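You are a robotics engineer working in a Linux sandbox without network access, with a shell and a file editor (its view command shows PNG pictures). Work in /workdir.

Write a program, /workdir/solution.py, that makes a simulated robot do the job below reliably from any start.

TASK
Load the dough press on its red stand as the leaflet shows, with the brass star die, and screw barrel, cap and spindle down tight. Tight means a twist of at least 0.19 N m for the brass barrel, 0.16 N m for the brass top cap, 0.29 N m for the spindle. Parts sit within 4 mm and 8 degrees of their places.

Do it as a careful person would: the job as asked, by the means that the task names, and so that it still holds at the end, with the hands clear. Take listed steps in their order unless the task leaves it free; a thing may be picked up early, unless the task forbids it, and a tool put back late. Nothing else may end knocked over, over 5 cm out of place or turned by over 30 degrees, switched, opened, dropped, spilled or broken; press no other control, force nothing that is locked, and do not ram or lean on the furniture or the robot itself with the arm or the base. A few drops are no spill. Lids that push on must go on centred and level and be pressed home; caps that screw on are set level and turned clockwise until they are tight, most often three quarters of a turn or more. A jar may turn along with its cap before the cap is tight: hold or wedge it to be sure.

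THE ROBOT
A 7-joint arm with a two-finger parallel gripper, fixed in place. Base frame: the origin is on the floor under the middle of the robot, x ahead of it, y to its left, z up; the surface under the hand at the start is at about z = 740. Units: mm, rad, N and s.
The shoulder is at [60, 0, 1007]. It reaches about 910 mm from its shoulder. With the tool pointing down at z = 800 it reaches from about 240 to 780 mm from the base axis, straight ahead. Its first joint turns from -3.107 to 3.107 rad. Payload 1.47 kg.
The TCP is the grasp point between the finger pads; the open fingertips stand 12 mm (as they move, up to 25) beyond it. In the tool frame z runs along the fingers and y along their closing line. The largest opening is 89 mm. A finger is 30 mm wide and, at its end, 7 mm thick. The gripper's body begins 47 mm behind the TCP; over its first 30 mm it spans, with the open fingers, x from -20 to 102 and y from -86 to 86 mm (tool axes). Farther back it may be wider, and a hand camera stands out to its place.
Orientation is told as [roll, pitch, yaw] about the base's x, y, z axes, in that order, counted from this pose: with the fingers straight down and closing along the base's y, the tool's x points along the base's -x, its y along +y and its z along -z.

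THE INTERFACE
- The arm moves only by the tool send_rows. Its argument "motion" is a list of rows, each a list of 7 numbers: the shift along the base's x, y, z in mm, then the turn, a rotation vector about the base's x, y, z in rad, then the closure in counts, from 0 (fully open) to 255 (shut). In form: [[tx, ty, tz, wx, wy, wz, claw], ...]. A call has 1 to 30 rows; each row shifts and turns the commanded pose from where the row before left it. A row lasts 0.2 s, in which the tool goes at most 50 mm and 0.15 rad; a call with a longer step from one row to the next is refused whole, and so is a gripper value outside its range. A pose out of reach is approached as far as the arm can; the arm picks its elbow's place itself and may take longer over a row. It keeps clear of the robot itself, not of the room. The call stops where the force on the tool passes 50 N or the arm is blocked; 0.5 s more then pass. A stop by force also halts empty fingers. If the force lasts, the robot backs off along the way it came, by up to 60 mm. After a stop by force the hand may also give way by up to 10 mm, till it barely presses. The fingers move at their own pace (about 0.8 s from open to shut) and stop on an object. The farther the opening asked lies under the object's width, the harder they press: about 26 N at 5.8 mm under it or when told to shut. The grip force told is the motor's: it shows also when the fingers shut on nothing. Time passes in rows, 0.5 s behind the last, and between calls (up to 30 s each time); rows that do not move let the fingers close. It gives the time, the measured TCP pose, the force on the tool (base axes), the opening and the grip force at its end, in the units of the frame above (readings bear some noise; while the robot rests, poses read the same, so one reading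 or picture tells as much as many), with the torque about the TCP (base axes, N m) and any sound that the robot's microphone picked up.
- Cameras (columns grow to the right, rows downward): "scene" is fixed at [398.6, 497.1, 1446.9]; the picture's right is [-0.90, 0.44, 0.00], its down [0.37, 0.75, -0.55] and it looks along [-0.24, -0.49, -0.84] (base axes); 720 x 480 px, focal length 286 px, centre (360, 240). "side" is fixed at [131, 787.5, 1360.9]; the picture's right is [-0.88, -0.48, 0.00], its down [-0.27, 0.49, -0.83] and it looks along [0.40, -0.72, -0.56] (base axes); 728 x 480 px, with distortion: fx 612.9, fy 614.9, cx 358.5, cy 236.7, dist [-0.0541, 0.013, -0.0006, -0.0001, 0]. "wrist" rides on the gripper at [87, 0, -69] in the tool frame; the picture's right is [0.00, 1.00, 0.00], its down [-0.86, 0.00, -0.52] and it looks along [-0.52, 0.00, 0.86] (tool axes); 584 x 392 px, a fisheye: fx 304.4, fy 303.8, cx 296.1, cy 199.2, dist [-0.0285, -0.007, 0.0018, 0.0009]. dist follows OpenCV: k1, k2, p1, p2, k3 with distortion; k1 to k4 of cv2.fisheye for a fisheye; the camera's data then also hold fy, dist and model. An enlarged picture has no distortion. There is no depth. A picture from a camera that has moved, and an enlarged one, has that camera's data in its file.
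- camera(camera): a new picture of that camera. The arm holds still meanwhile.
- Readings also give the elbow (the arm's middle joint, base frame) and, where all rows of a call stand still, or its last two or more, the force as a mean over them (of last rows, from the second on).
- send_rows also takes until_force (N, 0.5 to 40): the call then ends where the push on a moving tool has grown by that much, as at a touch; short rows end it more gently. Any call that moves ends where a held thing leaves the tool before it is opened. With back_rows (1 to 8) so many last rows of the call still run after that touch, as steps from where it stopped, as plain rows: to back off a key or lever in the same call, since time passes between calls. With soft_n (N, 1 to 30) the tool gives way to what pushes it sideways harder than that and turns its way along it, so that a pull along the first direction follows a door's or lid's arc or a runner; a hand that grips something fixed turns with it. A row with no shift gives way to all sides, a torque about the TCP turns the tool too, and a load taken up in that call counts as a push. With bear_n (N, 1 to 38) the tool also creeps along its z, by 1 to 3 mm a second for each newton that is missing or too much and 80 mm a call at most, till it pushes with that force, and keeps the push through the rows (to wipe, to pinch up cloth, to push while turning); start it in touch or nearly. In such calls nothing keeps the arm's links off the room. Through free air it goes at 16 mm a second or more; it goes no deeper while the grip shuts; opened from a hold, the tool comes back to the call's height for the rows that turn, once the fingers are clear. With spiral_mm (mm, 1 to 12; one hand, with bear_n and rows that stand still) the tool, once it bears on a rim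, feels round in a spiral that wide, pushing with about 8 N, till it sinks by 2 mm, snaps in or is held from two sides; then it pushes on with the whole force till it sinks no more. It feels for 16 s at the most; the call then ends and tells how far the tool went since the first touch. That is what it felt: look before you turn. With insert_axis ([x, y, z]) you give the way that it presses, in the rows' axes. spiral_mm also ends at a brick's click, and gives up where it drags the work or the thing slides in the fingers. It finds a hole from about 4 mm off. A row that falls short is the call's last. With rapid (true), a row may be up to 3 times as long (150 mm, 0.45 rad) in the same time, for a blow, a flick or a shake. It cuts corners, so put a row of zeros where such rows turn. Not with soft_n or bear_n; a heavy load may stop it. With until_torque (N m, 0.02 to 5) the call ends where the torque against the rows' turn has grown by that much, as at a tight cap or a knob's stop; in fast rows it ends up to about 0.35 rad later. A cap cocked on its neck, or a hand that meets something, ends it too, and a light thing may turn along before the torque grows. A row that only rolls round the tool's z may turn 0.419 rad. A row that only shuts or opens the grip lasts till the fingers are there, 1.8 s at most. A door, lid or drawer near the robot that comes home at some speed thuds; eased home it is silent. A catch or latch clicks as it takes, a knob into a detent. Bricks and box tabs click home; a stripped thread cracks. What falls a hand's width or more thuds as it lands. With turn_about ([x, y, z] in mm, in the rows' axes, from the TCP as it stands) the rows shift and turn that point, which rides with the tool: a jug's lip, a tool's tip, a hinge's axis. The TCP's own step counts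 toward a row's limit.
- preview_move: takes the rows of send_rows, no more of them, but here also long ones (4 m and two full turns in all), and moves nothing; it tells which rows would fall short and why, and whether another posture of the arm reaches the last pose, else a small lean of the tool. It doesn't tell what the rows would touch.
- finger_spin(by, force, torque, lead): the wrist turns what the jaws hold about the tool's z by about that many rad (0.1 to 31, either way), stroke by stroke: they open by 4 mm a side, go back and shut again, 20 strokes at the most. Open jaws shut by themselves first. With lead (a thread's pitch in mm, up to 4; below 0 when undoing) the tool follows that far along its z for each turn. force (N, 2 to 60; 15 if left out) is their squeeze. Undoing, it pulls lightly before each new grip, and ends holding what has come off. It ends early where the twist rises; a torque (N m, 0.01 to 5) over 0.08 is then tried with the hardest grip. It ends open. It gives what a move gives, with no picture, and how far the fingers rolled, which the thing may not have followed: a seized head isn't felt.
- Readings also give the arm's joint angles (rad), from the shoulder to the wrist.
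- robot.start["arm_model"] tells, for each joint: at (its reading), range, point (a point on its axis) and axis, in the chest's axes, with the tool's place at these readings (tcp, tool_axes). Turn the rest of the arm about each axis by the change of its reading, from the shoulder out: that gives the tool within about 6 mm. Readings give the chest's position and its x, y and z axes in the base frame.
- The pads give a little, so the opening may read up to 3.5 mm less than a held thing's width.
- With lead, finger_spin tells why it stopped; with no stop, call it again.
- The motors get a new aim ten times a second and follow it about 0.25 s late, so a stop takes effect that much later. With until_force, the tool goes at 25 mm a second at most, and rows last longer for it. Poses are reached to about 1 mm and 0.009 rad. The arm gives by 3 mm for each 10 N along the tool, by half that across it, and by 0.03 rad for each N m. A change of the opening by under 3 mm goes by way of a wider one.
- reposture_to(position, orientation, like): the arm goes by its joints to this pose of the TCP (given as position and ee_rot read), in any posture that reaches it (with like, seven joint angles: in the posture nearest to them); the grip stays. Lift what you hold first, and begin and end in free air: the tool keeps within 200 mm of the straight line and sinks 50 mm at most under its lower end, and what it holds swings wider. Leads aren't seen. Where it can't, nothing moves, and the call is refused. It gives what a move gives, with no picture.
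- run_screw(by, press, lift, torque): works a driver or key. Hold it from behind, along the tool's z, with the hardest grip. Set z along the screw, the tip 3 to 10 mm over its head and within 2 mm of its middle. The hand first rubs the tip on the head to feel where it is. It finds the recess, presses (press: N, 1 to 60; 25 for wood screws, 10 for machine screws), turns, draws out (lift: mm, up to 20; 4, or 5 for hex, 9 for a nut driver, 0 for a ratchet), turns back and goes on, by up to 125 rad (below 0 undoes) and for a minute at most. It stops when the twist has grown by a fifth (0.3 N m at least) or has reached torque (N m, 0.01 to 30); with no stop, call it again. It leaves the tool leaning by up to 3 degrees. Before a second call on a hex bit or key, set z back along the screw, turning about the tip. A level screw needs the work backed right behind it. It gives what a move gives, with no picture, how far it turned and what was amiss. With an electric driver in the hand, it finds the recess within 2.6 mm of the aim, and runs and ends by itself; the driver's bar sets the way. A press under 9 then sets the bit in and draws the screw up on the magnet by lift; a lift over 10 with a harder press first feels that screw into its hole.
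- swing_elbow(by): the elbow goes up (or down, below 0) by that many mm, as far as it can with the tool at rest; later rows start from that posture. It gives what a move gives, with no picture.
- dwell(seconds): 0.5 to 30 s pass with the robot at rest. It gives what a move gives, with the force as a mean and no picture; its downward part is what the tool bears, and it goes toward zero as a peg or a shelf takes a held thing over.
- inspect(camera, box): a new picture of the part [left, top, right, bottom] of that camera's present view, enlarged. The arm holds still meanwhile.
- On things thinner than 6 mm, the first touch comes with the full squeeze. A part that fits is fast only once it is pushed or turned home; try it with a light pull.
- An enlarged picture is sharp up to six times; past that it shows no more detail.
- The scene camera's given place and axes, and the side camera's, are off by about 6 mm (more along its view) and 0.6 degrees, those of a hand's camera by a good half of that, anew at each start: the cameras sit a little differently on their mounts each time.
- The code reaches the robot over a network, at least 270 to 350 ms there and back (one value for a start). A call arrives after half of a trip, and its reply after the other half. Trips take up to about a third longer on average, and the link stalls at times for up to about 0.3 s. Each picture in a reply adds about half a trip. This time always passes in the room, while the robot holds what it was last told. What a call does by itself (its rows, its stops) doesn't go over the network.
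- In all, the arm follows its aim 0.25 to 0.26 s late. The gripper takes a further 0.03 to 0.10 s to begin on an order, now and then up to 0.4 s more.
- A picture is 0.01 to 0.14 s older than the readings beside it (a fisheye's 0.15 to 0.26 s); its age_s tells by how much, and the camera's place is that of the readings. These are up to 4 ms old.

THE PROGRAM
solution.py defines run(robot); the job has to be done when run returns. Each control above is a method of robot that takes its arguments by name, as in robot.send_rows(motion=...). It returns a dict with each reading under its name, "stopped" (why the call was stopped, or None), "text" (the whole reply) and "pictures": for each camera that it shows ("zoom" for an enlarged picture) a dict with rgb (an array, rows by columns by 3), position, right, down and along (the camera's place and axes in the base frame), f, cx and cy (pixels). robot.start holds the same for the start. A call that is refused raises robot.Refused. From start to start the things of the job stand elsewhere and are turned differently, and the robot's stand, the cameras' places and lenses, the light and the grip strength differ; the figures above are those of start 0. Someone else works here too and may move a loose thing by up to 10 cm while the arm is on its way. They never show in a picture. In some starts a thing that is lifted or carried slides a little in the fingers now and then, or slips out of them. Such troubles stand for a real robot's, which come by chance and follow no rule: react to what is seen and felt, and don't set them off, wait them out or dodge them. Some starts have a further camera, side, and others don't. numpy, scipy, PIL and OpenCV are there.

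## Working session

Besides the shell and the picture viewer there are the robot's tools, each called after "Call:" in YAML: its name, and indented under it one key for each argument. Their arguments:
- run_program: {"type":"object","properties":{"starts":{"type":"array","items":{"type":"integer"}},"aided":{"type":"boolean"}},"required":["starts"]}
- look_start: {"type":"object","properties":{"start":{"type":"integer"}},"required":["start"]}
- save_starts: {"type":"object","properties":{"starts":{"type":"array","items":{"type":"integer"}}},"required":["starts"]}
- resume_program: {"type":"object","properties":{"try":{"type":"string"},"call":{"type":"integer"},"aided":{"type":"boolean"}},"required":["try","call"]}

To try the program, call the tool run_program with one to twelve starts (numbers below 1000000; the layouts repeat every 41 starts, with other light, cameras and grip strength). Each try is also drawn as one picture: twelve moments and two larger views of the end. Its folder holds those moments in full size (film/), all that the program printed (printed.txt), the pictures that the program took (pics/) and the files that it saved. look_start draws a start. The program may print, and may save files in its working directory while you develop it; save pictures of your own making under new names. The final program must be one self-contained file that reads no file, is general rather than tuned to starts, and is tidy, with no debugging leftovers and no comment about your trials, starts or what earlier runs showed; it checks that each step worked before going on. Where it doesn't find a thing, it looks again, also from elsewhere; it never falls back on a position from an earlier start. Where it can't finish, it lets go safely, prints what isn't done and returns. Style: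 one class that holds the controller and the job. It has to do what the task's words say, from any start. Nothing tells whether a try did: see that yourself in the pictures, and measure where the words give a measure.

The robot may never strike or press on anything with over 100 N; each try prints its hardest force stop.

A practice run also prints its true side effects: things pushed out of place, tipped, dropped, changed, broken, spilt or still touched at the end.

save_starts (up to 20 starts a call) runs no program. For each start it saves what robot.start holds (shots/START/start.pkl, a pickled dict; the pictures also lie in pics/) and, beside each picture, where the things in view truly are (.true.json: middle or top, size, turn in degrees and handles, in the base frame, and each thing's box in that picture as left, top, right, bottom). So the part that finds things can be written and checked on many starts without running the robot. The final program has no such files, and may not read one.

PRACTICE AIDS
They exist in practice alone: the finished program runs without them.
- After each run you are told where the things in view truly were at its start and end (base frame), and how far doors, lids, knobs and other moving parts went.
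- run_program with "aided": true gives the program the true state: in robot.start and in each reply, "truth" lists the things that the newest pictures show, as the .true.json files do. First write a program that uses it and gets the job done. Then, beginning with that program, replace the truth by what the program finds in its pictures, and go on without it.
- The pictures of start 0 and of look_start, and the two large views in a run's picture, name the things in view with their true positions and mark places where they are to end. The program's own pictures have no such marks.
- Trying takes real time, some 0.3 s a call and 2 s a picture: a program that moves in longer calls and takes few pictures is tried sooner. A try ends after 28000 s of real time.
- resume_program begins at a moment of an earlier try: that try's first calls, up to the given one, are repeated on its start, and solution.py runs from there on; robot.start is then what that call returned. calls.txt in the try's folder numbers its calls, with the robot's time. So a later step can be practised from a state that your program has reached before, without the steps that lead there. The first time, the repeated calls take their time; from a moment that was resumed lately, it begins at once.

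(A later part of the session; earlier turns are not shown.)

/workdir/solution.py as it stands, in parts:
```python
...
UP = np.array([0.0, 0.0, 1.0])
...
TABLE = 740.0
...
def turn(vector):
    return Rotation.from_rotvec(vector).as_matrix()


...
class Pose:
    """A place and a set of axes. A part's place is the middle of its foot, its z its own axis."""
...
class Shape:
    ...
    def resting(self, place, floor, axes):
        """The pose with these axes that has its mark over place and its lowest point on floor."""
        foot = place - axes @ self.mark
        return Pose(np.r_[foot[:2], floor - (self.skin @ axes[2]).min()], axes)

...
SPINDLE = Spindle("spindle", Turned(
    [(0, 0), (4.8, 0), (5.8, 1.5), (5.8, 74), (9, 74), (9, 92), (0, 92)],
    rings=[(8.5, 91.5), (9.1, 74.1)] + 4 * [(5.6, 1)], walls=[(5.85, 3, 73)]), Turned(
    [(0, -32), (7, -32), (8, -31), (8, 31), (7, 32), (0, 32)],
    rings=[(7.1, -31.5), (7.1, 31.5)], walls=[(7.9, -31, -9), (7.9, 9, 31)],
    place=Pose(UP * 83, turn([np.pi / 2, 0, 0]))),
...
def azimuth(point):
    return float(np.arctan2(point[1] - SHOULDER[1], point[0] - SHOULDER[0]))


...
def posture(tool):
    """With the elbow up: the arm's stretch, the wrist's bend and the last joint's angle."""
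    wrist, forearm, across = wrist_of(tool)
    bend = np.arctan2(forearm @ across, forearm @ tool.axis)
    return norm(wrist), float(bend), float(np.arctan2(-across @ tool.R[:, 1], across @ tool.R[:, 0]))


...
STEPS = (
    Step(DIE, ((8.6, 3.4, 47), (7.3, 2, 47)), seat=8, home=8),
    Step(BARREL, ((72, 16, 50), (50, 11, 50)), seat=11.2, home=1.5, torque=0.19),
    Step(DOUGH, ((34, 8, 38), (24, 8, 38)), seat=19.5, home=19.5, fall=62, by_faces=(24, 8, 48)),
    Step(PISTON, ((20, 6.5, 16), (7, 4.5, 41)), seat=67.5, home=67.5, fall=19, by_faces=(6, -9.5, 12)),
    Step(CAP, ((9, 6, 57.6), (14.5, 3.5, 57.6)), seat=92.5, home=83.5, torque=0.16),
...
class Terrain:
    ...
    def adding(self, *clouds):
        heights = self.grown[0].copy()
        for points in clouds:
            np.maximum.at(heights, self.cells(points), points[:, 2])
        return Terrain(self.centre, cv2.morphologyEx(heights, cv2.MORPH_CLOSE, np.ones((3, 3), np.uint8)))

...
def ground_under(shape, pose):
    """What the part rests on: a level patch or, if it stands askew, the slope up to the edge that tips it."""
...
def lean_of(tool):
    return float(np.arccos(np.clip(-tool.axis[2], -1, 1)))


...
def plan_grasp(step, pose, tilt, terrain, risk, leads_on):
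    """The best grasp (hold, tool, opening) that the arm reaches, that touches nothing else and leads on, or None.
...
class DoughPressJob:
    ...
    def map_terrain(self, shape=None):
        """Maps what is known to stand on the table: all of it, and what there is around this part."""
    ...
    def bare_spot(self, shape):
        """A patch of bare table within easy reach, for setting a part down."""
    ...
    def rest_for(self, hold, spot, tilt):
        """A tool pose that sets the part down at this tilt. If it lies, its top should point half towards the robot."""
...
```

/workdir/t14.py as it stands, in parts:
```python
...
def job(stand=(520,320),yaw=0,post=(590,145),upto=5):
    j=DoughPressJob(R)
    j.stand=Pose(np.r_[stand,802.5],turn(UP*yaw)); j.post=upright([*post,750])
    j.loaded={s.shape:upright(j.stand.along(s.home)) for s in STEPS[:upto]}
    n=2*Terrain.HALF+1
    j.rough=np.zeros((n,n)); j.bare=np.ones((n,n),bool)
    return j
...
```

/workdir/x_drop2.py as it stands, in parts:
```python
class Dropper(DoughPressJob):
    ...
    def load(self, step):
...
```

Call:
run_program:
  starts: [492,497,503,508,514,519]
  aided: true

```text
start 492: the program ran to its end; ended at 2139 s after 777 calls; force stops 0; side effects: dp spindle was dropped, not set down; picture: runs/048_start492/film.png
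truly, at the start (base frame, mm): brass star die middle [436.0, 300.0, 746.0], turned 157.0 degrees; dough roll middle [718.0, 173.0, 764.0], turned -61.0 degrees; white piston middle [640.0, 288.0, 759.0], turned 49.0 degrees; brass barrel middle [731.0, 351.0, 767.0], turned -116.0 degrees; brass top cap middle [468.0, 20.0, 762.0], turned -176.0 degrees; spindle middle [551.0, 87.0, 796.0], turned -102.0 degrees; steel ribbon die middle [527.0, 493.0, 755.0], turned -94.0 degrees
truly, at the end (base frame, mm): brass star die middle [569.0, 270.0, 816.0], turned 133.0 degrees; dough roll middle [568.0, 271.0, 846.0], turned -53.0 degrees; white piston middle [569.0, 270.0, 883.0], turned 38.0 degrees; brass barrel middle [570.0, 270.0, 851.0], turned -77.0 degrees; brass top cap middle [570.0, 270.0, 899.0], turned -147.0 degrees; spindle middle [570.0, 270.0, 942.0], turned -156.0 degrees; spindle board middle [507.0, 96.0, 765.0], turned -102.0 degrees; die board middle [575.0, 449.0, 745.0], turned -93.0 degrees; steel ribbon die middle [527.0, 493.0, 755.0], turned -93.0 degrees
Trying again: the spindle slipped out.
Trying again: the spindle slipped out.
Trying again: the spindle slipped out.
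Trying again: the fingers can't get at the spindle.
Trying again: the spindle slipped out.
Trying again: the spindle doesn't go into its post.
Trying again: the spindle doesn't go into its post.
Trying again: the spindle slipped out.
The press is loaded and screwed tight.

start 497: the program ran to its end; ended at 1923 s after 736 calls; force stops 0; side effects: dp spindle was dropped, not set down; picture: runs/048_start497/film.png
truly, at the start (base frame, mm): brass star die middle [410.0, 157.0, 746.0], turned -172.0 degrees; dough roll middle [676.0, 63.0, 764.0], turned 58.0 degrees; white piston middle [336.0, 100.0, 753.0], turned -164.0 degrees; brass barrel middle [367.0, 305.0, 787.0], turned 67.0 degrees; brass top cap middle [568.0, -106.0, 759.0], turned -13.0 degrees; spindle middle [592.0, 50.0, 796.0], turned -92.0 degrees; steel ribbon die middle [495.0, 427.0, 755.0], turned -90.0 degrees; die board middle [545.0, 385.0, 745.0], turned -90.0 degrees; orange laddu middle [490.0, 540.0, 763.0], turned -176.0 degrees
truly, at the end (base frame, mm): brass star die middle [519.0, 220.0, 816.0], turned -167.0 degrees; dough roll middle [519.0, 220.0, 846.0], turned 72.0 degrees; white piston middle [520.0, 220.0, 883.0], turned -144.0 degrees; brass barrel middle [520.0, 220.0, 851.0], turned 8.0 degrees; brass top cap middle [520.0, 220.0, 899.0], turned 5.0 degrees; spindle middle [520.0, 220.0, 942.0], turned -158.0 degrees; spindle board middle [544.0, 59.0, 765.0], turned -90.0 degrees; die board middle [545.0, 385.0, 745.0], turned -90.0 degrees; steel ribbon die middle [495.0, 427.0, 755.0], turned -90.0 degrees; press leaflet middle [847.0, 128.0, 873.0], turned -84.0 degrees
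Trying again: the white piston isn't where it was.
Trying again: the spindle slipped out.
Trying again: the spindle slipped out.
Trying again: the fingers met something beside the spindle.
Trying again: the spindle doesn't go into its post.
Trying again: the spindle slipped out.
Trying again: the spindle slipped out.
Trying again: the spindle slipped out.
Trying again: the fingers can't get at the spindle.
The press is loaded and screwed tight.

start 503: the program ran to its end; ended at 1441 s after 517 calls; force stops 0; side effects: dp spindle on the floor; dp spindle was dropped, not set down; picture: runs/048_start503/film.png
truly, at the start (base frame, mm): brass star die middle [424.0, 318.0, 746.0], turned -171.0 degrees; dough roll middle [468.0, -57.0, 764.0], turned -46.0 degrees; white piston middle [652.0, 268.0, 753.0], turned 15.0 degrees; brass barrel middle [552.0, 506.0, 797.0], turned -176.0 degrees; brass top cap middle [717.0, 191.0, 752.0], turned -94.0 degrees; spindle middle [599.0, 102.0, 796.0], turned -96.0 degrees; spindle board middle [554.0, 107.0, 765.0], turned -96.0 degrees; die board middle [537.0, 454.0, 745.0], turned -86.0 degrees; steel ribbon die middle [484.0, 492.0, 755.0], turned -86.0 degrees; steel saucer middle [565.0, -75.0, 746.0], turned 90.0 degrees
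truly, at the end (base frame, mm): brass star die middle [569.0, 271.0, 816.0], turned 167.0 degrees; dough roll middle [570.0, 270.0, 846.0], turned -1.0 degrees; white piston middle [570.0, 270.0, 883.0], turned 16.0 degrees; brass barrel middle [570.0, 270.0, 851.0], turned 131.0 degrees; brass top cap middle [570.0, 270.0, 898.0], turned -86.0 degrees; spindle middle [382.0, -58.0, 8.0], turned 150.0 degrees; steel ribbon die middle [484.0, 492.0, 755.0], turned -86.0 degrees; orange laddu middle [540.0, 590.0, 763.0], turned -176.0 degrees; orange laddu middle [540.0, 663.0, 763.0], turned 137.0 degrees; die board middle [537.0, 454.0, 745.0], turned -86.0 degrees; cup of fried rings middle [613.0, 590.0, 760.0], turned -35.0 degrees; orange laddu middle [540.0, 736.0, 763.0], turned 90.0 degrees; cup of fried rings middle [613.0, 663.0, 760.0], turned -82.0 degrees; square steel tray middle [613.0, 663.0, 746.0], turned -90.0 degrees; orange laddu middle [613.0, 736.0, 763.0], turned -129.0 degrees; cup of fried coils middle [686.0, 590.0, 760.0], turned 106.0 degrees
Trying again: the spindle slipped out.
Trying again: the spindle slipped out.
Trying again: the spindle slipped out.
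Stopped, as the spindle wasn't found. Not done: spindle.

start 508: the program ran to its end; ended at 2626 s after 978 calls; force stops 0; side effects: dp spindle was dropped, not set down; picture: runs/048_start508/film.png
truly, at the start (base frame, mm): brass star die middle [428.0, 309.0, 746.0], turned -101.0 degrees; dough roll middle [460.0, -113.0, 764.0], turned 18.0 degrees; white piston middle [568.0, 62.0, 763.0], turned 159.0 degrees; brass barrel middle [433.0, 458.0, 787.0], turned -114.0 degrees; brass top cap middle [449.0, 84.0, 752.0], turned 162.0 degrees; spindle middle [640.0, 145.0, 796.0], turned -90.0 degrees; rice flour tin lid middle [350.0, -440.0, 1064.0], turned 90.0 degrees; rice flour tin middle [350.0, -440.0, 1008.0], turned 90.0 degrees; steel saucer middle [565.0, -25.0, 746.0], turned 90.0 degrees; split dal tin lid middle [180.0, -440.0, 1044.0], turned 90.0 degrees; split dal tin middle [180.0, -440.0, 998.0], turned 90.0 degrees
truly, at the end (base frame, mm): brass star die middle [570.0, 321.0, 816.0], turned -111.0 degrees; dough roll middle [569.0, 322.0, 846.0], turned 53.0 degrees; white piston middle [571.0, 320.0, 883.0], turned 177.0 degrees; brass barrel middle [570.0, 320.0, 851.0], turned -172.0 degrees; brass top cap middle [570.0, 320.0, 899.0], turned 176.0 degrees; spindle middle [570.0, 320.0, 942.0], turned 26.0 degrees; spindle board middle [595.0, 143.0, 765.0], turned -91.0 degrees; die board middle [595.0, 485.0, 745.0], turned -90.0 degrees; steel ribbon die middle [545.0, 527.0, 755.0], turned -90.0 degrees; press leaflet middle [925.0, 247.0, 873.0], turned -93.0 degrees
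Trying again: the spindle slipped out.
Trying again: the spindle slipped out.
Trying again: the spindle slipped out.
Trying again: the spindle slipped out.
Trying again: the fingers can't get at the spindle.
Trying again: the spindle slipped out.
Trying again: the spindle slipped out.
Trying again: the spindle slipped out.
Trying again: the spindle slipped out.
Trying again: the spindle slipped out.
Trying again: the spindle slipped out.
Trying again: the spindle slipped out.
Trying again: the spindle slipped out.
The press is loaded and screwed tight.

start 514: the program ran to its end; ended at 3058 s after 1241 calls; force stops 0; side effects: dp spindle was dropped, not set down; picture: runs/048_start514/film.png
truly, at the start (base frame, mm): brass star die middle [677.0, 297.0, 746.0], turned -40.0 degrees; dough roll middle [508.0, -109.0, 764.0], turned -140.0 degrees; white piston middle [398.0, 409.0, 753.0], turned 51.0 degrees; brass barrel middle [608.0, 529.0, 797.0], turned 33.0 degrees; brass top cap middle [433.0, 131.0, 752.0], turned 91.0 degrees; spindle middle [658.0, 145.0, 796.0], turned -83.0 degrees; spindle board middle [614.0, 140.0, 765.0], turned -83.0 degrees
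truly, at the end (base frame, mm): brass star die middle [519.0, 320.0, 816.0], turned -51.0 degrees; dough roll middle [518.0, 321.0, 846.0], turned -81.0 degrees; white piston middle [520.0, 321.0, 883.0], turned 30.0 degrees; brass barrel middle [520.0, 320.0, 851.0], turned -11.0 degrees; brass top cap middle [520.0, 320.0, 898.0], turned 101.0 degrees; spindle middle [365.0, 264.0, 748.0], turned -89.0 degrees; steel ribbon die middle [523.0, 526.0, 755.0], turned -98.0 degrees; spindle board middle [614.0, 140.0, 765.0], turned -83.0 degrees; die board middle [566.0, 477.0, 745.0], turned -98.0 degrees; steel saucer middle [515.0, -25.0, 746.0], turned 90.0 degrees
Trying again: the white piston isn't where it was.
Trying again: the spindle slipped out.
Trying again: the spindle slipped out.
Stopped, as the spindle couldn't be loaded. Not done: spindle.

start 519: the program ran to its end; ended at 698 s after 239 calls; force stops 0; side effects: none; picture: runs/048_start519/film.png
truly, at the start (base frame, mm): brass star die middle [645.0, 314.0, 753.0], turned 13.0 degrees; dough roll middle [454.0, -269.0, 764.0], turned -89.0 degrees; white piston middle [435.0, 31.0, 753.0], turned 34.0 degrees; brass barrel middle [745.0, 218.0, 787.0], turned -55.0 degrees; brass top cap middle [650.0, -302.0, 752.0], turned -16.0 degrees; spindle middle [716.0, -104.0, 796.0], turned -90.0 degrees; steel saucer middle [565.0, -275.0, 746.0], turned 90.0 degrees
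truly, at the end (base frame, mm): brass star die middle [509.0, 87.0, 751.0], turned 86.0 degrees; dough roll middle [569.0, 69.0, 772.0], turned -32.0 degrees; white piston middle [435.0, 31.0, 753.0], turned 34.0 degrees; brass barrel middle [570.0, 70.0, 851.0], turned -78.0 degrees; brass top cap middle [650.0, -302.0, 752.0], turned -16.0 degrees; spindle middle [716.0, -104.0, 796.0], turned -90.0 degrees; orange laddu middle [540.0, 390.0, 763.0], turned -176.0 degrees; orange laddu middle [540.0, 463.0, 763.0], turned 137.0 degrees; steel ribbon die middle [539.0, 288.0, 755.0], turned -97.0 degrees; orange laddu middle [540.0, 536.0, 763.0], turned 90.0 degrees; cup of fried rings middle [613.0, 390.0, 760.0], turned -35.0 degrees; cup of fried rings middle [613.0, 463.0, 760.0], turned -82.0 degrees; die board middle [584.0, 240.0, 745.0], turned -97.0 degrees; square steel tray middle [613.0, 463.0, 746.0], turned -90.0 degrees
Stopped, as the dough roll wasn't found. Not done: dough roll, white piston, brass top cap, spindle.
```

```bash
cd /workdir; cut -c1-260 runs/048_start519/log.txt | head -60; ls runs/048_start519/pics | head -80 | grep png | tr '\n' ' '
```

```text
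neck [570.27  69.69 801.97] 0.9803558588027954 [-0.39  2.79 -0.64  0.   -0.   -0.  ]
examine brass star die [0.6 -0.4 1.0 t28/29] [0.2 -0.6 -0.3 t28/29] sup 1.00 col 1.00
grasp hold 0.19 lean 0.33 open 61 via None crowd 0.3 risk 0.19 [627.19   1.33  -0.47]
pregrasp [0.0 0.4 0.8 t28/29] 1.00 [0.1 -0.5 -0.1 t28/29] 1.00
gripped 46.7 [-0.72 -1.21 -0.07] [-0.3, 0.4, 0.4] [ 0.47  1.08  0.23  0.94 -0.48  1.35 -0.39]
held tied 1.00 3.8 -> [ 0.54 -0.08 -0.32] 3.8 [0.0 0.1 -0.1 t4/2]
set on short -0.3 [0.46 0.18 8.81] True [0.1, 1.1, -0.9] 46.7
on press brass star die [ 0.41 -0.39 -0.37] tilt 0.9 sup 0.99 col 0.96 [0.7 -0.7 -0.4 t1/0]
LOADED brass star die 174.7 cpu 43 wall 196
examine brass barrel [0.5 -0.2 1.2 t0/0] [0.4 -0.3 -0.1 t0/0] sup 0.91 col 0.96
grasp hold 0.00 lean 0.17 open 64 via None crowd 0.0 risk 0.00 [601.75   0.9   -0.07]
pregrasp [0.7 -0.2 0.4 t0/0] 0.96 [0.5 -0.3 -0.1 t0/0] 0.94
gripped 48.8 [-0.44  0.2  -0.56] [0.8, 0.6, 0.3] [ 0.07  0.95  0.4   1.16 -0.39  0.93  0.11]
held tied 0.78 30.9 slid 0.78 30.9 -0.8 -> [-0.49  0.07 16.51] 30.9 [0.3 -0.4 1.2 t30/30]
held tied 0.82 1.8 level 0.58 -> [ 0.03  0.06 -0.09] 1.8 [0.9 -0.5 0.0 t1/1]
set on short 0.9 [ 0.09  0.41 12.07] True [1.0, -0.4, -2.3] 48.6
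TRUTH {'brass star die': ([509.0, 87.0, 751.0], None, 86.0), 'dough roll': ([454.0, -269.0, 764.0], None, -89.0), 'white piston': ([435.0, 31.0, 753.0], None, 34.0), 'brass barrel': ([570.0, 70.0, 860.0], None, -79.0), 'brass top cap': ([650.0, -302.0, 752.0],
on press brass barrel [0.28 0.05 9.48] tilt 0.1 sup 0.95 col 0.73 [0.5 -0.3 -0.1 t0/0]
spin 18.64 the twist at the wrist rose to the torque asked for 
  1.43:0.48  steady [0.48, 0.49, 0.5, 0.44, 0.47]
TRUTH {'brass star die': ([509.0, 87.0, 751.0], None, 86.0), 'dough roll': ([454.0, -269.0, 764.0], None, -89.0), 'white piston': ([435.0, 31.0, 753.0], None, 34.0), 'brass barrel': ([570.0, 70.0, 851.0], None, -78.0), 'brass top cap': ([650.0, -302.0, 752.0],
on press brass barrel [ 0.22 -0.07  0.69] tilt 0.1 sup 0.98 col 0.66 [0.5 -0.4 0.2 t0/0]
LOADED brass barrel 356.3 cpu 61 wall 310
examine dough roll [1.0 -0.4 1.8 t0/0] [0.9 -0.3 -0.2 t0/0] sup 0.91 col 1.00
grasp hold 0.00 lean 0.00 open 52 via None crowd 0.0 risk 0.00 [403.09   0.63  -0.08]
pregrasp [0.2 0.1 -0.7 t0/0] 0.98 [0.8 -0.2 -0.0 t0/0] 0.93
gripped 37.4 [ 0.43 -0.1   0.04] [-0.2, 0.0, 0.4] [-0.32  0.33 -0.28  2.2   0.14  0.63 -0.19]
held tied 0.89 0.8 level 0.86 -> [-0.36  0.29  0.01] 0.1 [-0.3 -0.2 0.3 t0/0]
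set on short 1.5 [ 1.41 -0.59 73.19] False [-0.4, 0.0, 0.2] 37.4
on press dough roll [ 6.01  1.31 -3.51] tilt 6.7 sup 0.42 col 0.27 [7.3 2.0 70.0 t7/0]
on press dough roll [-1.55 -1.8  -4.72] tilt 4.9 sup 0.33 col 0.35 [-0.3 -1.1 68.7 t5/0]
examine dough roll [2.5 0.1 127.2 t0/0] [0.9 4.8 113.1 t166/0] sup 0.53 col 0.35
propped [] 0.00 [1.3 0.7 54.0 t0/0]
examine dough roll [1.2 0.7 138.2 t0/0] [2.5 -7.0 121.4 t90/0] sup 0.41 col 0.19
elbow [-14.3, -91.3, 1281.1] [ 0.67 -0.56 -0.49  2.15 -0.25  1.5  -0.45] -> [-18.4, -67.1, 1282.7] [ 0.5  -0.52 -0.38  2.15 -0.18  1.48 -0.53] None [416.43   1.47  -0.72]
elbow [264.8, 17.3, 1225.3] [ 0.32  0.67 -1.13  1.31  0.73  1.24  1.83] -> [237.9, -21.7, 1245.0] [ 0.07  0.49 -0.66  1.32  0.38  1.14  2.  ] None [580.4    1.1    2.18]
elbow [-49.8, -46.8, 1281.9] [ 0.09 -0.53 -0.74  2.05 -0.36  1.51  2.47] -> [-19.5, -2.3, 1295.0] [-0.28 -0.41 -0.49  2.06 -0.2   1.46  2.32] None [439.22   1.44   2.14]
000_scene.png 000_side.png 000_wrist.png 006_zoom.png 009_zoom.png 011_zoom.png 014_zoom.png 016_zoom.png 019_zoom.png 021_zoom.png 025_zoom.png 027_zoom.png 030_zoom.png 032_zoom.png 035_zoom.png 037_zoom.png 040_zoom.png 042_zoom.png 045_zoom.png 047_zoom.png 050_zoom.png 052_zoom.png 055_zoom.png 058_zoom.png 062_zoom.png 072_zoom.png 081_zoom.png 084_zoom.png 086_zoom.png 089_zoom.png 093_zoom.png 102_zoom.png 105_zoom.png 114_zoom.png 117_zoom.png 137_zoom.png 140_zoom.png 142_zoom.png 144_zoom.png 148_zoom.png 
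```

View /workdir/runs/048_start519/film.png

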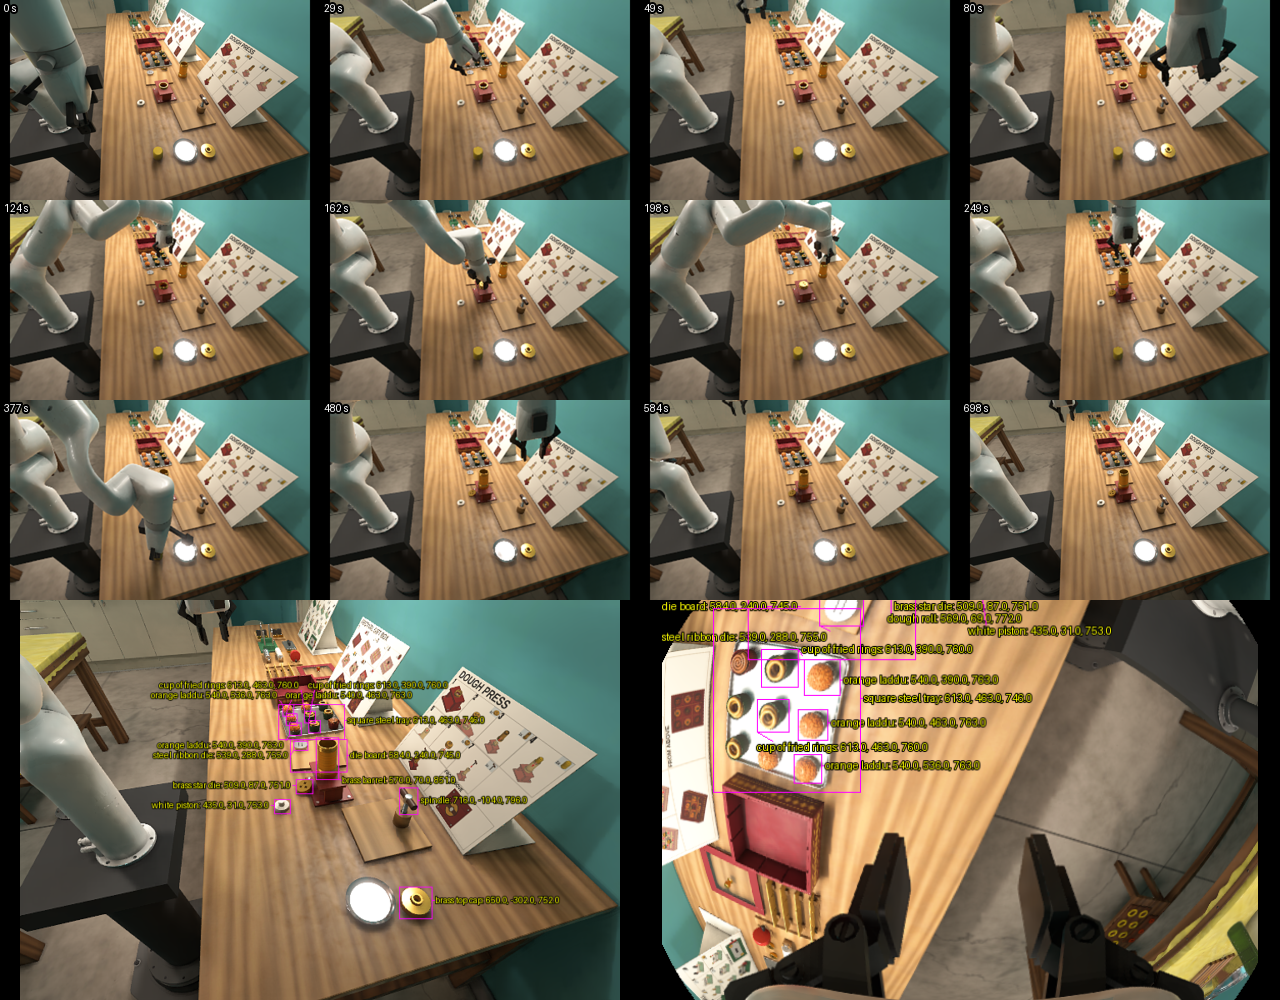

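```bash
cd /workdir; sed -n 92,114p runs/048_start519/calls.txt | cut -c1-200; python - <<'P'
import cv2,numpy as np,pickle,glob
np.set_printoptions(suppress=True,precision=1)
ims=[cv2.imread(f'runs/048_start519/pics/{n:03}_zoom.png') for n in (102,105,114,117)]
ims=[cv2.resize(i,(380,int(380*i.shape[0]/i.shape[1])))[:400] for i in ims]
ims=[cv2.copyMakeBorder(i,0,400-i.shape[0],0,0,0) for i in ims]
cv2.imwrite('v/o.png',np.hstack(ims))
for f in sorted(glob.glob('runs/048_start519/held_*.pkl'))[1:3]:
    d=pickle.load(open(f,'rb')); print(d['shape'],d['thought'][0],d['thought'][1][:,2]*100,d['tool'][0],d['tool'][1][:,2]*100,d['truth'])
P
```

```text
92 249.3 s inspect
93 251.6 s send_rows
94 254.1 s send_rows
95 255.5 s send_rows
96 256.9 s send_rows
97 258.3 s send_rows
98 262.1 s send_rows
99 334.4 s finger_spin
100 335.9 s send_rows
101 337.8 s send_rows
102 339.4 s send_rows
103 340.4 s send_rows
104 341.4 s send_rows
105 342.4 s send_rows
106 343.4 s send_rows
107 344.5 s send_rows
108 345.7 s send_rows
109 347.5 s send_rows
110 349.8 s send_rows
111 350.1 s inspect
112 356.3 s send_rows
113 356.6 s inspect
114 360.8 s send_rows
brass barrel [569.7  69.8 853.2] [  1.3  -0.2 100. ] [569.1  69.6 931.6] [ 16.1   0.2 -98.7] {'name': 'brass barrel', 'centre': [585.0, 70.0, 886.0], 'size': [59.0, 59.0, 94.0], 'yaw': -80.0, 'tilt': 30, 'foot_top_z': [828.0, 944.0]}
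brass barrel [572.1  68.3 853.9] [ -1.    0.4 100. ] [579.4  68.7 947.5] [-34.7  -0.2 -93.8] {'name': 'brass barrel', 'centre': [570.0, 69.0, 901.0], 'size': [59.0, 59.0, 94.0], 'yaw': -79.0, 'tilt': 1, 'foot_top_z': [853.0, 948.0]}
```

View /workdir/v/o.png

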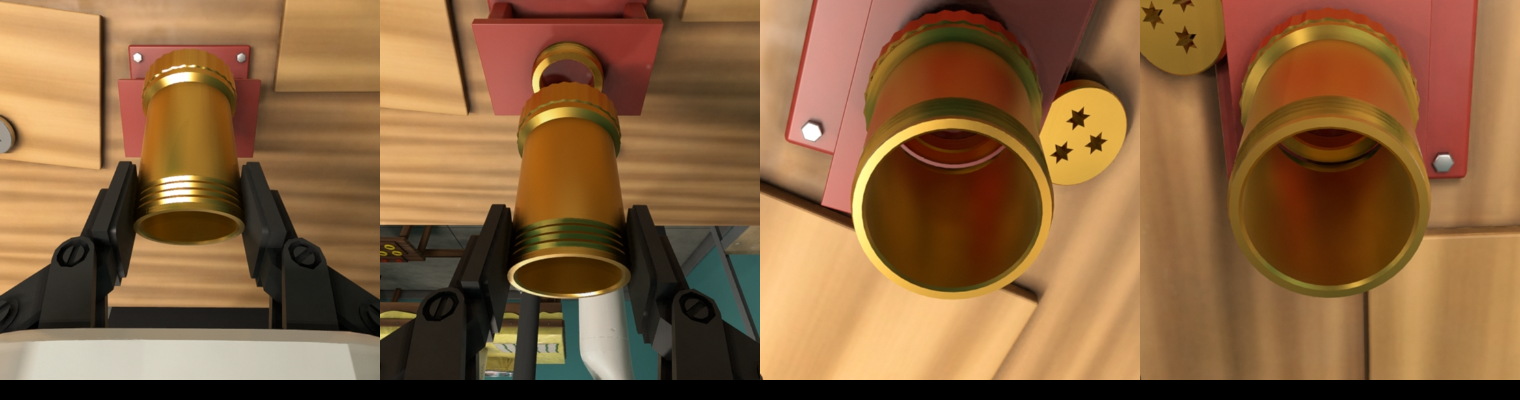

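```bash
cd /workdir; awk '/LOADED brass top cap/{f=1} f' runs/048_start514/log.txt | grep -v '^TRUTH\|^on press\|^elbow\|^gripped' | cut -c1-190 | sed -n 1,42p; echo; awk '/LOADED brass top cap/{f=1} f' runs/048_start508/log.txt | grep '^grasp\|^INJ\|^MISHAP\|^STOP\|^set down\|^DRAWN\|^held' | cut -c1-170 | sed -n 1,75p; grep DRAWN runs/048*/log.txt
```

```text
LOADED brass top cap 712.4 cpu 92 wall 627
examine spindle [2.6 -0.5 -0.1 t3/0] [0.6 -0.7 1.0 t0/0] sup 0.69 col 0.75
grasp hold 0.00 lean 0.00 open 78 via None crowd 0.0 risk 0.00 [546.27   0.99   0.11]
pregrasp [0.8 0.2 0.7 t0/0] 0.85 [0.4 0.2 0.2 t0/0] 0.81
INJECT spindle [-48.31 -23.12   0.  ] 744.5
MISHAP the spindle slipped out 754.0
examine spindle [34.3 115.6 46.0 t0/87] [75.4 116.8 2.3 t80/87] sup 0.62 col 0.01
examine spindle [-0.1 -0.1 -1.0 t85/87] [0.5 0.1 -0.8 t88/87] sup 0.65 col 0.72
grasp hold 1.11 lean 0.75 open 78 via 0 crowd 0.0 risk 0.21 [330.03   0.79  -2.55]
pregrasp [0.5 0.3 -0.4 t88/87] 0.74 [0.4 0.3 -0.6 t88/87] 0.70
held tied 0.74 0.2 level 0.71 -> [-0.04 -0.15 -0.21] 0.0 [-0.3 0.4 0.5 t0/0]
set down spindle 0 lean 0.79 [452.64   0.36  -0.82] [323.98 264.06   0.  ]
set on short -0.6 [ 139.53 -174.76  -51.64] True [0.5, -1.1, 0.3] 64.0
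examine spindle [0.4 -0.7 0.4 t0/0] [0.1 -0.2 0.4 t0/0] sup 0.75 col 0.73
grasp hold 0.00 lean 0.00 open 78 via None crowd 0.0 risk 0.00 [547.06   0.99   0.49]
pregrasp [0.2 -0.6 0.7 t0/0] 0.82 [0.1 -0.3 0.5 t0/0] 0.80
INJECT spindle [-46.7  -14.46   0.  ] 876.1
MISHAP the spindle slipped out 886.0
examine spindle [140.3 33.2 46.0 t0/87] [180.2 24.3 7.1 t93/87] sup 0.81 col 0.01
examine spindle [-0.5 -1.3 -3.1 t84/87] [-0.0 -0.2 -0.3 t87/87] sup 0.63 col 0.78
grasp hold 0.60 lean 0.06 open 78 via 1.53 crowd 0.0 risk 0.00 [282.57   0.44   0.3 ]
pregrasp [-0.2 -0.3 -0.7 t87/87] 0.64 [-0.1 -0.2 -0.4 t87/87] 0.66
held tied 0.56 1.3 slid 0.57 3.4 1.6 level 0.58 -> [-0.12 -0.04 -0.67] 0.3 [-0.4 0.3 0.1 t87/87]
set down spindle 1.53 lean 0.04 [305.98   0.47   0.71] [323.98 264.06   0.  ]
set on short 0.3 [-112.87  -55.39  -55.75] True [0.5, -0.7, 0.3] 64.1
examine spindle [0.1 -0.1 0.2 t88/87] [-0.0 0.1 -0.8 t87/87] sup 0.58 col 0.75
grasp hold 0.60 lean 0.07 open 78 via 1.53 crowd 0.0 risk 0.00 [299.8    0.44   0.63]
pregrasp [-0.0 -0.1 -0.4 t87/87] 0.68 [-0.0 -0.0 -0.5 t87/87] 0.62
held tied 0.55 0.6 slid 0.63 15.7 -0.2 level 0.56 -> [-0.12 -0.05 -0.24] 0.7 [-0.2 -0.3 -0.4 t87/88]
set down spindle 1.53 lean 0.04 [305.25   0.47   0.71] [323.98 264.06   0.  ]
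set on short -0.1 [-112.44  -55.45  -56.45] True [0.0, -0.4, 0.6] 64.2
examine spindle [-0.4 -0.5 -0.4 t87/87] [-0.1 -0.1 -0.8 t87/87] sup 0.60 col 0.77
grasp hold 0.60 lean 0.07 open 78 via 1.53 crowd 0.0 risk 0.00 [318.11   0.54   0.78]
pregrasp [-0.2 -0.5 -1.2 t87/87] 0.69 [-0.1 -0.2 -0.9 t87/87] 0.66
held tied 0.54 1.0 slid 0.63 16.0 -0.2 level 0.52 -> [-0.07 -0.36 -0.33] 0.2 [-1.0 0.1 -0.6 t88/88]
set down spindle 1.53 lean 0.04 [305.32   0.47   0.72] [323.98 264.06   0.  ]
set on short -0.2 [-112.79  -55.25  -56.4 ] True [0.6, -0.2, 0.9] 64.1
examine spindle [-0.8 0.8 -0.4 t88/87] [-0.6 0.2 -0.7 t87/87] sup 0.61 col 0.75
grasp hold 0.60 lean 0.06 open 78 via 1.53 crowd 0.0 risk 0.00 [299.33   0.44   0.63]
pregrasp [-0.8 0.1 -0.6 t87/87] 0.69 [-0.6 0.2 -0.6 t87/87] 0.65
held tied 0.55 0.6 slid 0.53 1.7 -0.9 level 0.55 -> [-0.44 -0.15 -0.24] 0.3 [-0.2 0.1 -0.2 t88/88]
set down spindle 1.53 lean 0.04 [305.34   0.47   0.72] [323.98 264.06   0.  ]

grasp hold 0.00 lean 0.00 open 78 via None crowd 0.0 risk 0.00 [527.86   0.94   0.24]
STOP stopped in row 9: the held thing left the tool; the commanded pose is now the measured one 783.1 [640.2, 145.2, 881.0] [-0.6, 0.2, 0.0]
MISHAP the spindle slipped out 783.1
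grasp hold 0.00 lean 0.35 open 78 via None crowd 0.0 risk 0.00 [442.86   0.39   0.44]
INJECT spindle [-47.26  31.51   0.  ] 866.2
MISHAP the spindle slipped out 876.4
grasp hold 1.20 lean 0.09 open 36 via 1.53 crowd 0.0 risk 0.17 [427.78   0.57   0.3 ]
STOP stopped in row 1: the held thing left the tool; the commanded pose is now the measured one 1009.6 [457.4, 325.8, 786.0] [-0.1, 0.0, 0.4]
MISHAP the spindle slipped out 1009.6
grasp hold 1.20 lean 0.11 open 36 via 1.53 crowd 0.0 risk 0.03 [425.45   0.57   0.33]
STOP stopped in row 5: the held thing left the tool; the commanded pose is now the measured one 1043.9 [453.8, 323.9, 784.1] [0.8, 0.4, -1.0]
MISHAP the spindle slipped out 1043.9
MISHAP the fingers can't get at the spindle 1057.8
grasp hold 2.50 lean 0.18 open 36 via 1.53 crowd 0.0 risk 0.14 [468.83   0.7   -1.12]
held tied 0.83 0.1 level 0.82 -> [ 0.03  0.05 -1.93] 0.1 [0.0 0.4 1.2 t88/88]
set down spindle 1.53 lean 0.26 [491.71   0.99   0.51] [345.29 387.91   0.  ]
grasp hold 1.11 lean 1.00 open 78 via 0 crowd 0.0 risk 0.09 [369.41   0.93  -2.56]
STOP stopped in row 5: the held thing left the tool; the commanded pose is now the measured one 1149.3 [348.9, 383.2, 784.4] [0.1, 0.3, -1.3]
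MISHAP the spindle slipped out 1149.3
grasp hold 1.11 lean 0.48 open 78 via 0 crowd 0.0 risk 0.00 [374.44   0.47   1.35]
STOP stopped in row 8: the held thing left the tool; the commanded pose is now the measured one 1195.8 [637.9, 127.3, 890.0] [-0.2, -0.3, 0.7]
MISHAP the spindle slipped out 1195.8
grasp hold 1.20 lean 0.16 open 36 via 1.53 crowd 0.0 risk 0.03 [553.87   1.06   1.74]
held tied 0.61 8.4 slid 0.54 7.3 -3.7 -> [ 0.28 -0.24  5.21] 8.4 [-0.3 0.3 -5.1 t96/88]
set down spindle 1.53 lean 0.19 [460.8    0.83   0.7 ] [345.29 387.91   0.  ]
grasp hold 1.11 lean 0.71 open 78 via 0 crowd 0.0 risk 0.00 [368.08   0.63   2.25]
held tied 0.61 6.9 slid 0.71 3.6 2.6 -> [ 2.62 -0.19  7.16] 3.6 [0.4 -0.4 0.3 t4/1]
held tied 0.64 0.5 slid 0.64 1.3 0.7 level 0.64 -> [-0.17  0.29 -0.02] 0.0 [0.2 0.5 1.0 t0/3]
set down spindle 0 lean 0.85 [433.38   0.45   0.66] [345.29 387.91   0.  ]
grasp hold 0.00 lean 0.00 open 78 via None crowd 0.0 risk 0.00 [528.21   0.95  -0.54]
INJECT spindle [-44.03  16.12   0.  ] 1430.2
MISHAP the spindle slipped out 1439.1
grasp hold 1.11 lean 0.49 open 78 via 0 crowd 0.0 risk 0.01 [331.52   0.93  -0.27]
STOP stopped in row 13: the held thing left the tool; the commanded pose is now the measured one 1572.2 [514.8, 129.5, 869.9] [-0.5, -0.8, 0.3]
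MISHAP the spindle slipped out 1572.2
grasp hold 1.20 lean 0.09 open 36 via 1.53 crowd 0.0 risk 0.01 [376.48   0.56  -0.96]
held tied 0.76 1.3 level 0.69 -> [ 0.06  0.15 -0.66] 1.3 [-0.3 0.7 -0.5 t89/88]
set down spindle 1.53 lean 0.06 [433.78   0.67   2.3 ] [375.29 361.91   0.  ]
grasp hold 1.11 lean 1.00 open 78 via 0 crowd 0.0 risk 0.00 [378.07   0.96  -2.55]
held tied 0.79 0.6 level 0.74 -> [ 0.12 -0.22  0.31] 0.6 [-0.7 0.6 0.5 t1/1]
set down spindle 0 lean 0.53 [612.14   1.52  -0.78] [375.29 361.91   0.  ]
grasp hold 0.00 lean 0.00 open 78 via None crowd 0.0 risk 0.00 [528.32   0.95  -1.06]
INJECT spindle [-49.04   3.82   0.  ] 1747.9
STOP stopped in row 11: the held thing left the tool; the commanded pose is now the measured one 1751.3 [554.5, 286.4, 1014.6] [-1.2, 1.8, 0.7]
MISHAP the spindle slipped out 1751.3
grasp hold 2.50 lean 0.51 open 36 via 0 crowd 0.0 risk 0.00 [363.52   0.34  -0.2 ]
held tied 0.44 0.5 slid 0.44 0.3 -0.1 level 0.44 -> [-0.03 -0.13  3.7 ] 0.0 [0.7 -0.1 -1.4 t0/4]
MISHAP the spindle slipped out 1842.8
grasp hold 1.20 lean 0.13 open 36 via 1.53 crowd 0.0 risk 0.16 [607.     1.15  -0.2 ]
held tied 0.79 3.9 -> [ 0.25  0.07 -0.85] 3.9 [-0.6 0.2 -0.5 t92/91]
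held tied 0.78 0.1 level 0.74 -> [ 0.04  0.08 -0.53] 0.0 [0.1 0.0 -1.0 t88/87]
set down spindle 1.53 lean 0.11 [441.63   0.72   2.35] [375.29 361.91   0.  ]
grasp hold 1.11 lean 1.00 open 78 via 0 crowd 0.0 risk 0.00 [380.38   0.97  -2.55]
STOP stopped in row 9: the held thing left the tool; the commanded pose is now the measured one 1976.7 [442.7, 333.0, 888.4] [1.6, 0.7, 1.2]
MISHAP the spindle slipped out 1976.7
grasp hold 1.20 lean 0.07 open 36 via 1.53 crowd 0.0 risk 0.00 [535.63   0.89  -0.99]
held tied 0.40 2.3 slid 0.61 6.1 -3.7 -> [-3.69  0.    6.39] 6.1 [1.3 -3.9 -7.4 t82/88]
held tied 0.59 0.3 slid 0.77 3.0 -5.2 -> [-5.25 -0.35 14.02] 3.0 [1.6 -6.6 -21.5 t91/95]
held tied 0.81 0.4 level 0.79 -> [-0.11 -0.23 -0.57] 0.6 [1.7 -8.4 -20.7 t88/92]
set down spindle 1.53 lean 0.01 [427.81   0.65  -0.91] [375.29 361.91   0.  ]
grasp hold 1.11 lean 1.00 open 78 via 0 crowd 0.0 risk 0.00 [376.76   0.94  -2.55]
held tied 0.77 4.7 -> [ 0.13 -0.31  1.14] 4.7 [-0.3 0.6 0.1 t5/4]
held tied 0.90 0.2 level 0.92 -> [ 0.02  0.07 -0.42] 0.0 [-0.3 1.0 0.4 t0/0]
set down spindle 0 lean 0.44 [621.69   1.57  -0.62] [375.29 361.91   0.  ]
grasp hold 0.00 lean 0.00 open 78 via None crowd 0.0 risk 0.00 [527.42   0.95  -0.81]
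INJECT spindle [-44.57 -24.99   0.  ] 2158.4
MISHAP the spindle slipped out 2166.4
grasp hold 1.20 lean 0.09 open 36 via 1.53 crowd 0.0 risk 0.15 [249.8    0.51  -1.52]
held tied 0.80 0.5 level 0.76 -> [-0.28 -0.02  0.79] 0.2 [-0.5 0.5 -0.4 t88/86]
set down spindle 1.53 lean 0.04 [430.12   0.65   2.27] [375.29 361.91   0.  ]
grasp hold 1.11 lean 1.00 open 78 via 0 crowd 0.0 risk 0.00 [365.59   0.93  -2.68]
held tied 0.79 0.3 level 0.79 -> [ 0.43 -0.19 -0.13] 0.0 [-0.1 0.2 0.9 t0/1]
set down spindle 0 lean 0.52 [611.44   1.52  -0.79] [375.29 361.91   0.  ]
grasp hold 0.00 lean 0.00 open 78 via None crowd 0.0 risk 0.00 [526.42   0.94  -1.07]
held tied 0.92 0.6 level 0.90 -> [ 0.26 -0.26 -0.33] 0.0 [-0.3 -0.3 0.5 t0/0]
```

```bash
cd /workdir; ls runs/048_start514/table_*; cat > t23.py <<'P'
import pickle,glob,numpy as np,solution as S,time
from solution import *
from t14 import job
np.set_printoptions(suppress=True,precision=2)
S.log=lambda *a,**k:None
d=pickle.load(open(sorted(glob.glob('runs/048_start514/table_*.pkl'))[-1],'rb'))
j=job(d['stand'][0][:2],post=(658,145)); j.stand=Pose(*d['stand']); j.rough=d['rough'].astype(float); j.bare=d['bare']
h=pickle.load(open(sorted(glob.glob('runs/048_start514/held_*.pkl'))[-1],'rb'))
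print(h['thought'])
j.loose[SPINDLE]=SPINDLE.resting(np.array([324,264,0.]),TABLE,h['thought'][1]); j.map_terrain(SPINDLE)
spot=j.bare_spot(SPINDLE); print(spot)
step=STEPS[5]
ok={}
def onward(hold):
    if hold not in ok: ok[hold]=j.rest_for(hold,spot,0) is not None
    return ok[hold]
for sp in (spot,np.array([400,300,0.])):
  for yaw in np.radians(np.arange(0,360,30)):
    pose=SPINDLE.resting(sp,TABLE,turn(UP*(yaw+azimuth(sp)))@turn([0,1.53,0]))
    around=j.around.adding(ground_under(SPINDLE,pose))
    g=plan_grasp(step,pose,0,around,j.grasp_risk,onward)
    print(sp,round(np.degrees(yaw)),g and (g[0].width,round(g[0].cost,2),round(lean_of(g[1]),2),np.array(posture(g[1]))),flush=True)
P
timeout 400 python t23.py
```

```text
runs/048_start514/table_000.pkl
(array([405.33, 263.47, 770.85]), array([[-0.04, -0.  , -1.  ],
       [-0.  , -1.  ,  0.  ],
       [-1.  ,  0.  ,  0.04]]))
[323.98 264.06   0.  ]
[323.98 264.06   0.  ] 0 None
[323.98 264.06   0.  ] 30 None
[323.98 264.06   0.  ] 60 None
[323.98 264.06   0.  ] 90 None
[323.98 264.06   0.  ] 120 (64, 1.11, 0.74, array([286.96,   0.73,   2.52]))
[323.98 264.06   0.  ] 150 None
[323.98 264.06   0.  ] 180 None
[323.98 264.06   0.  ] 210 None
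[323.98 264.06   0.  ] 240 (64, 1.11, 0.74, array([286.96,   0.73,  -2.52]))
[323.98 264.06   0.  ] 270 (64, 0.51, 1.01, array([387.83,   1.22,  -2.74]))
[323.98 264.06   0.  ] 300 (64, 1.11, 0.74, array([421.93,   1.2 ,  -2.73]))
[323.98 264.06   0.  ] 330 None
[400. 300.   0.] 0 None
[400. 300.   0.] 30 None
[400. 300.   0.] 60 None
[400. 300.   0.] 90 (64, 1.11, 0.74, array([425.86,   1.02,   2.49]))
[400. 300.   0.] 120 (64, 1.11, 0.74, array([355.91,   0.72,   2.4 ]))
[400. 300.   0.] 150 None
[400. 300.   0.] 180 None
[400. 300.   0.] 210 None
[400. 300.   0.] 240 None
[400. 300.   0.] 270 None
[400. 300.   0.] 300 None
[400. 300.   0.] 330 None
```

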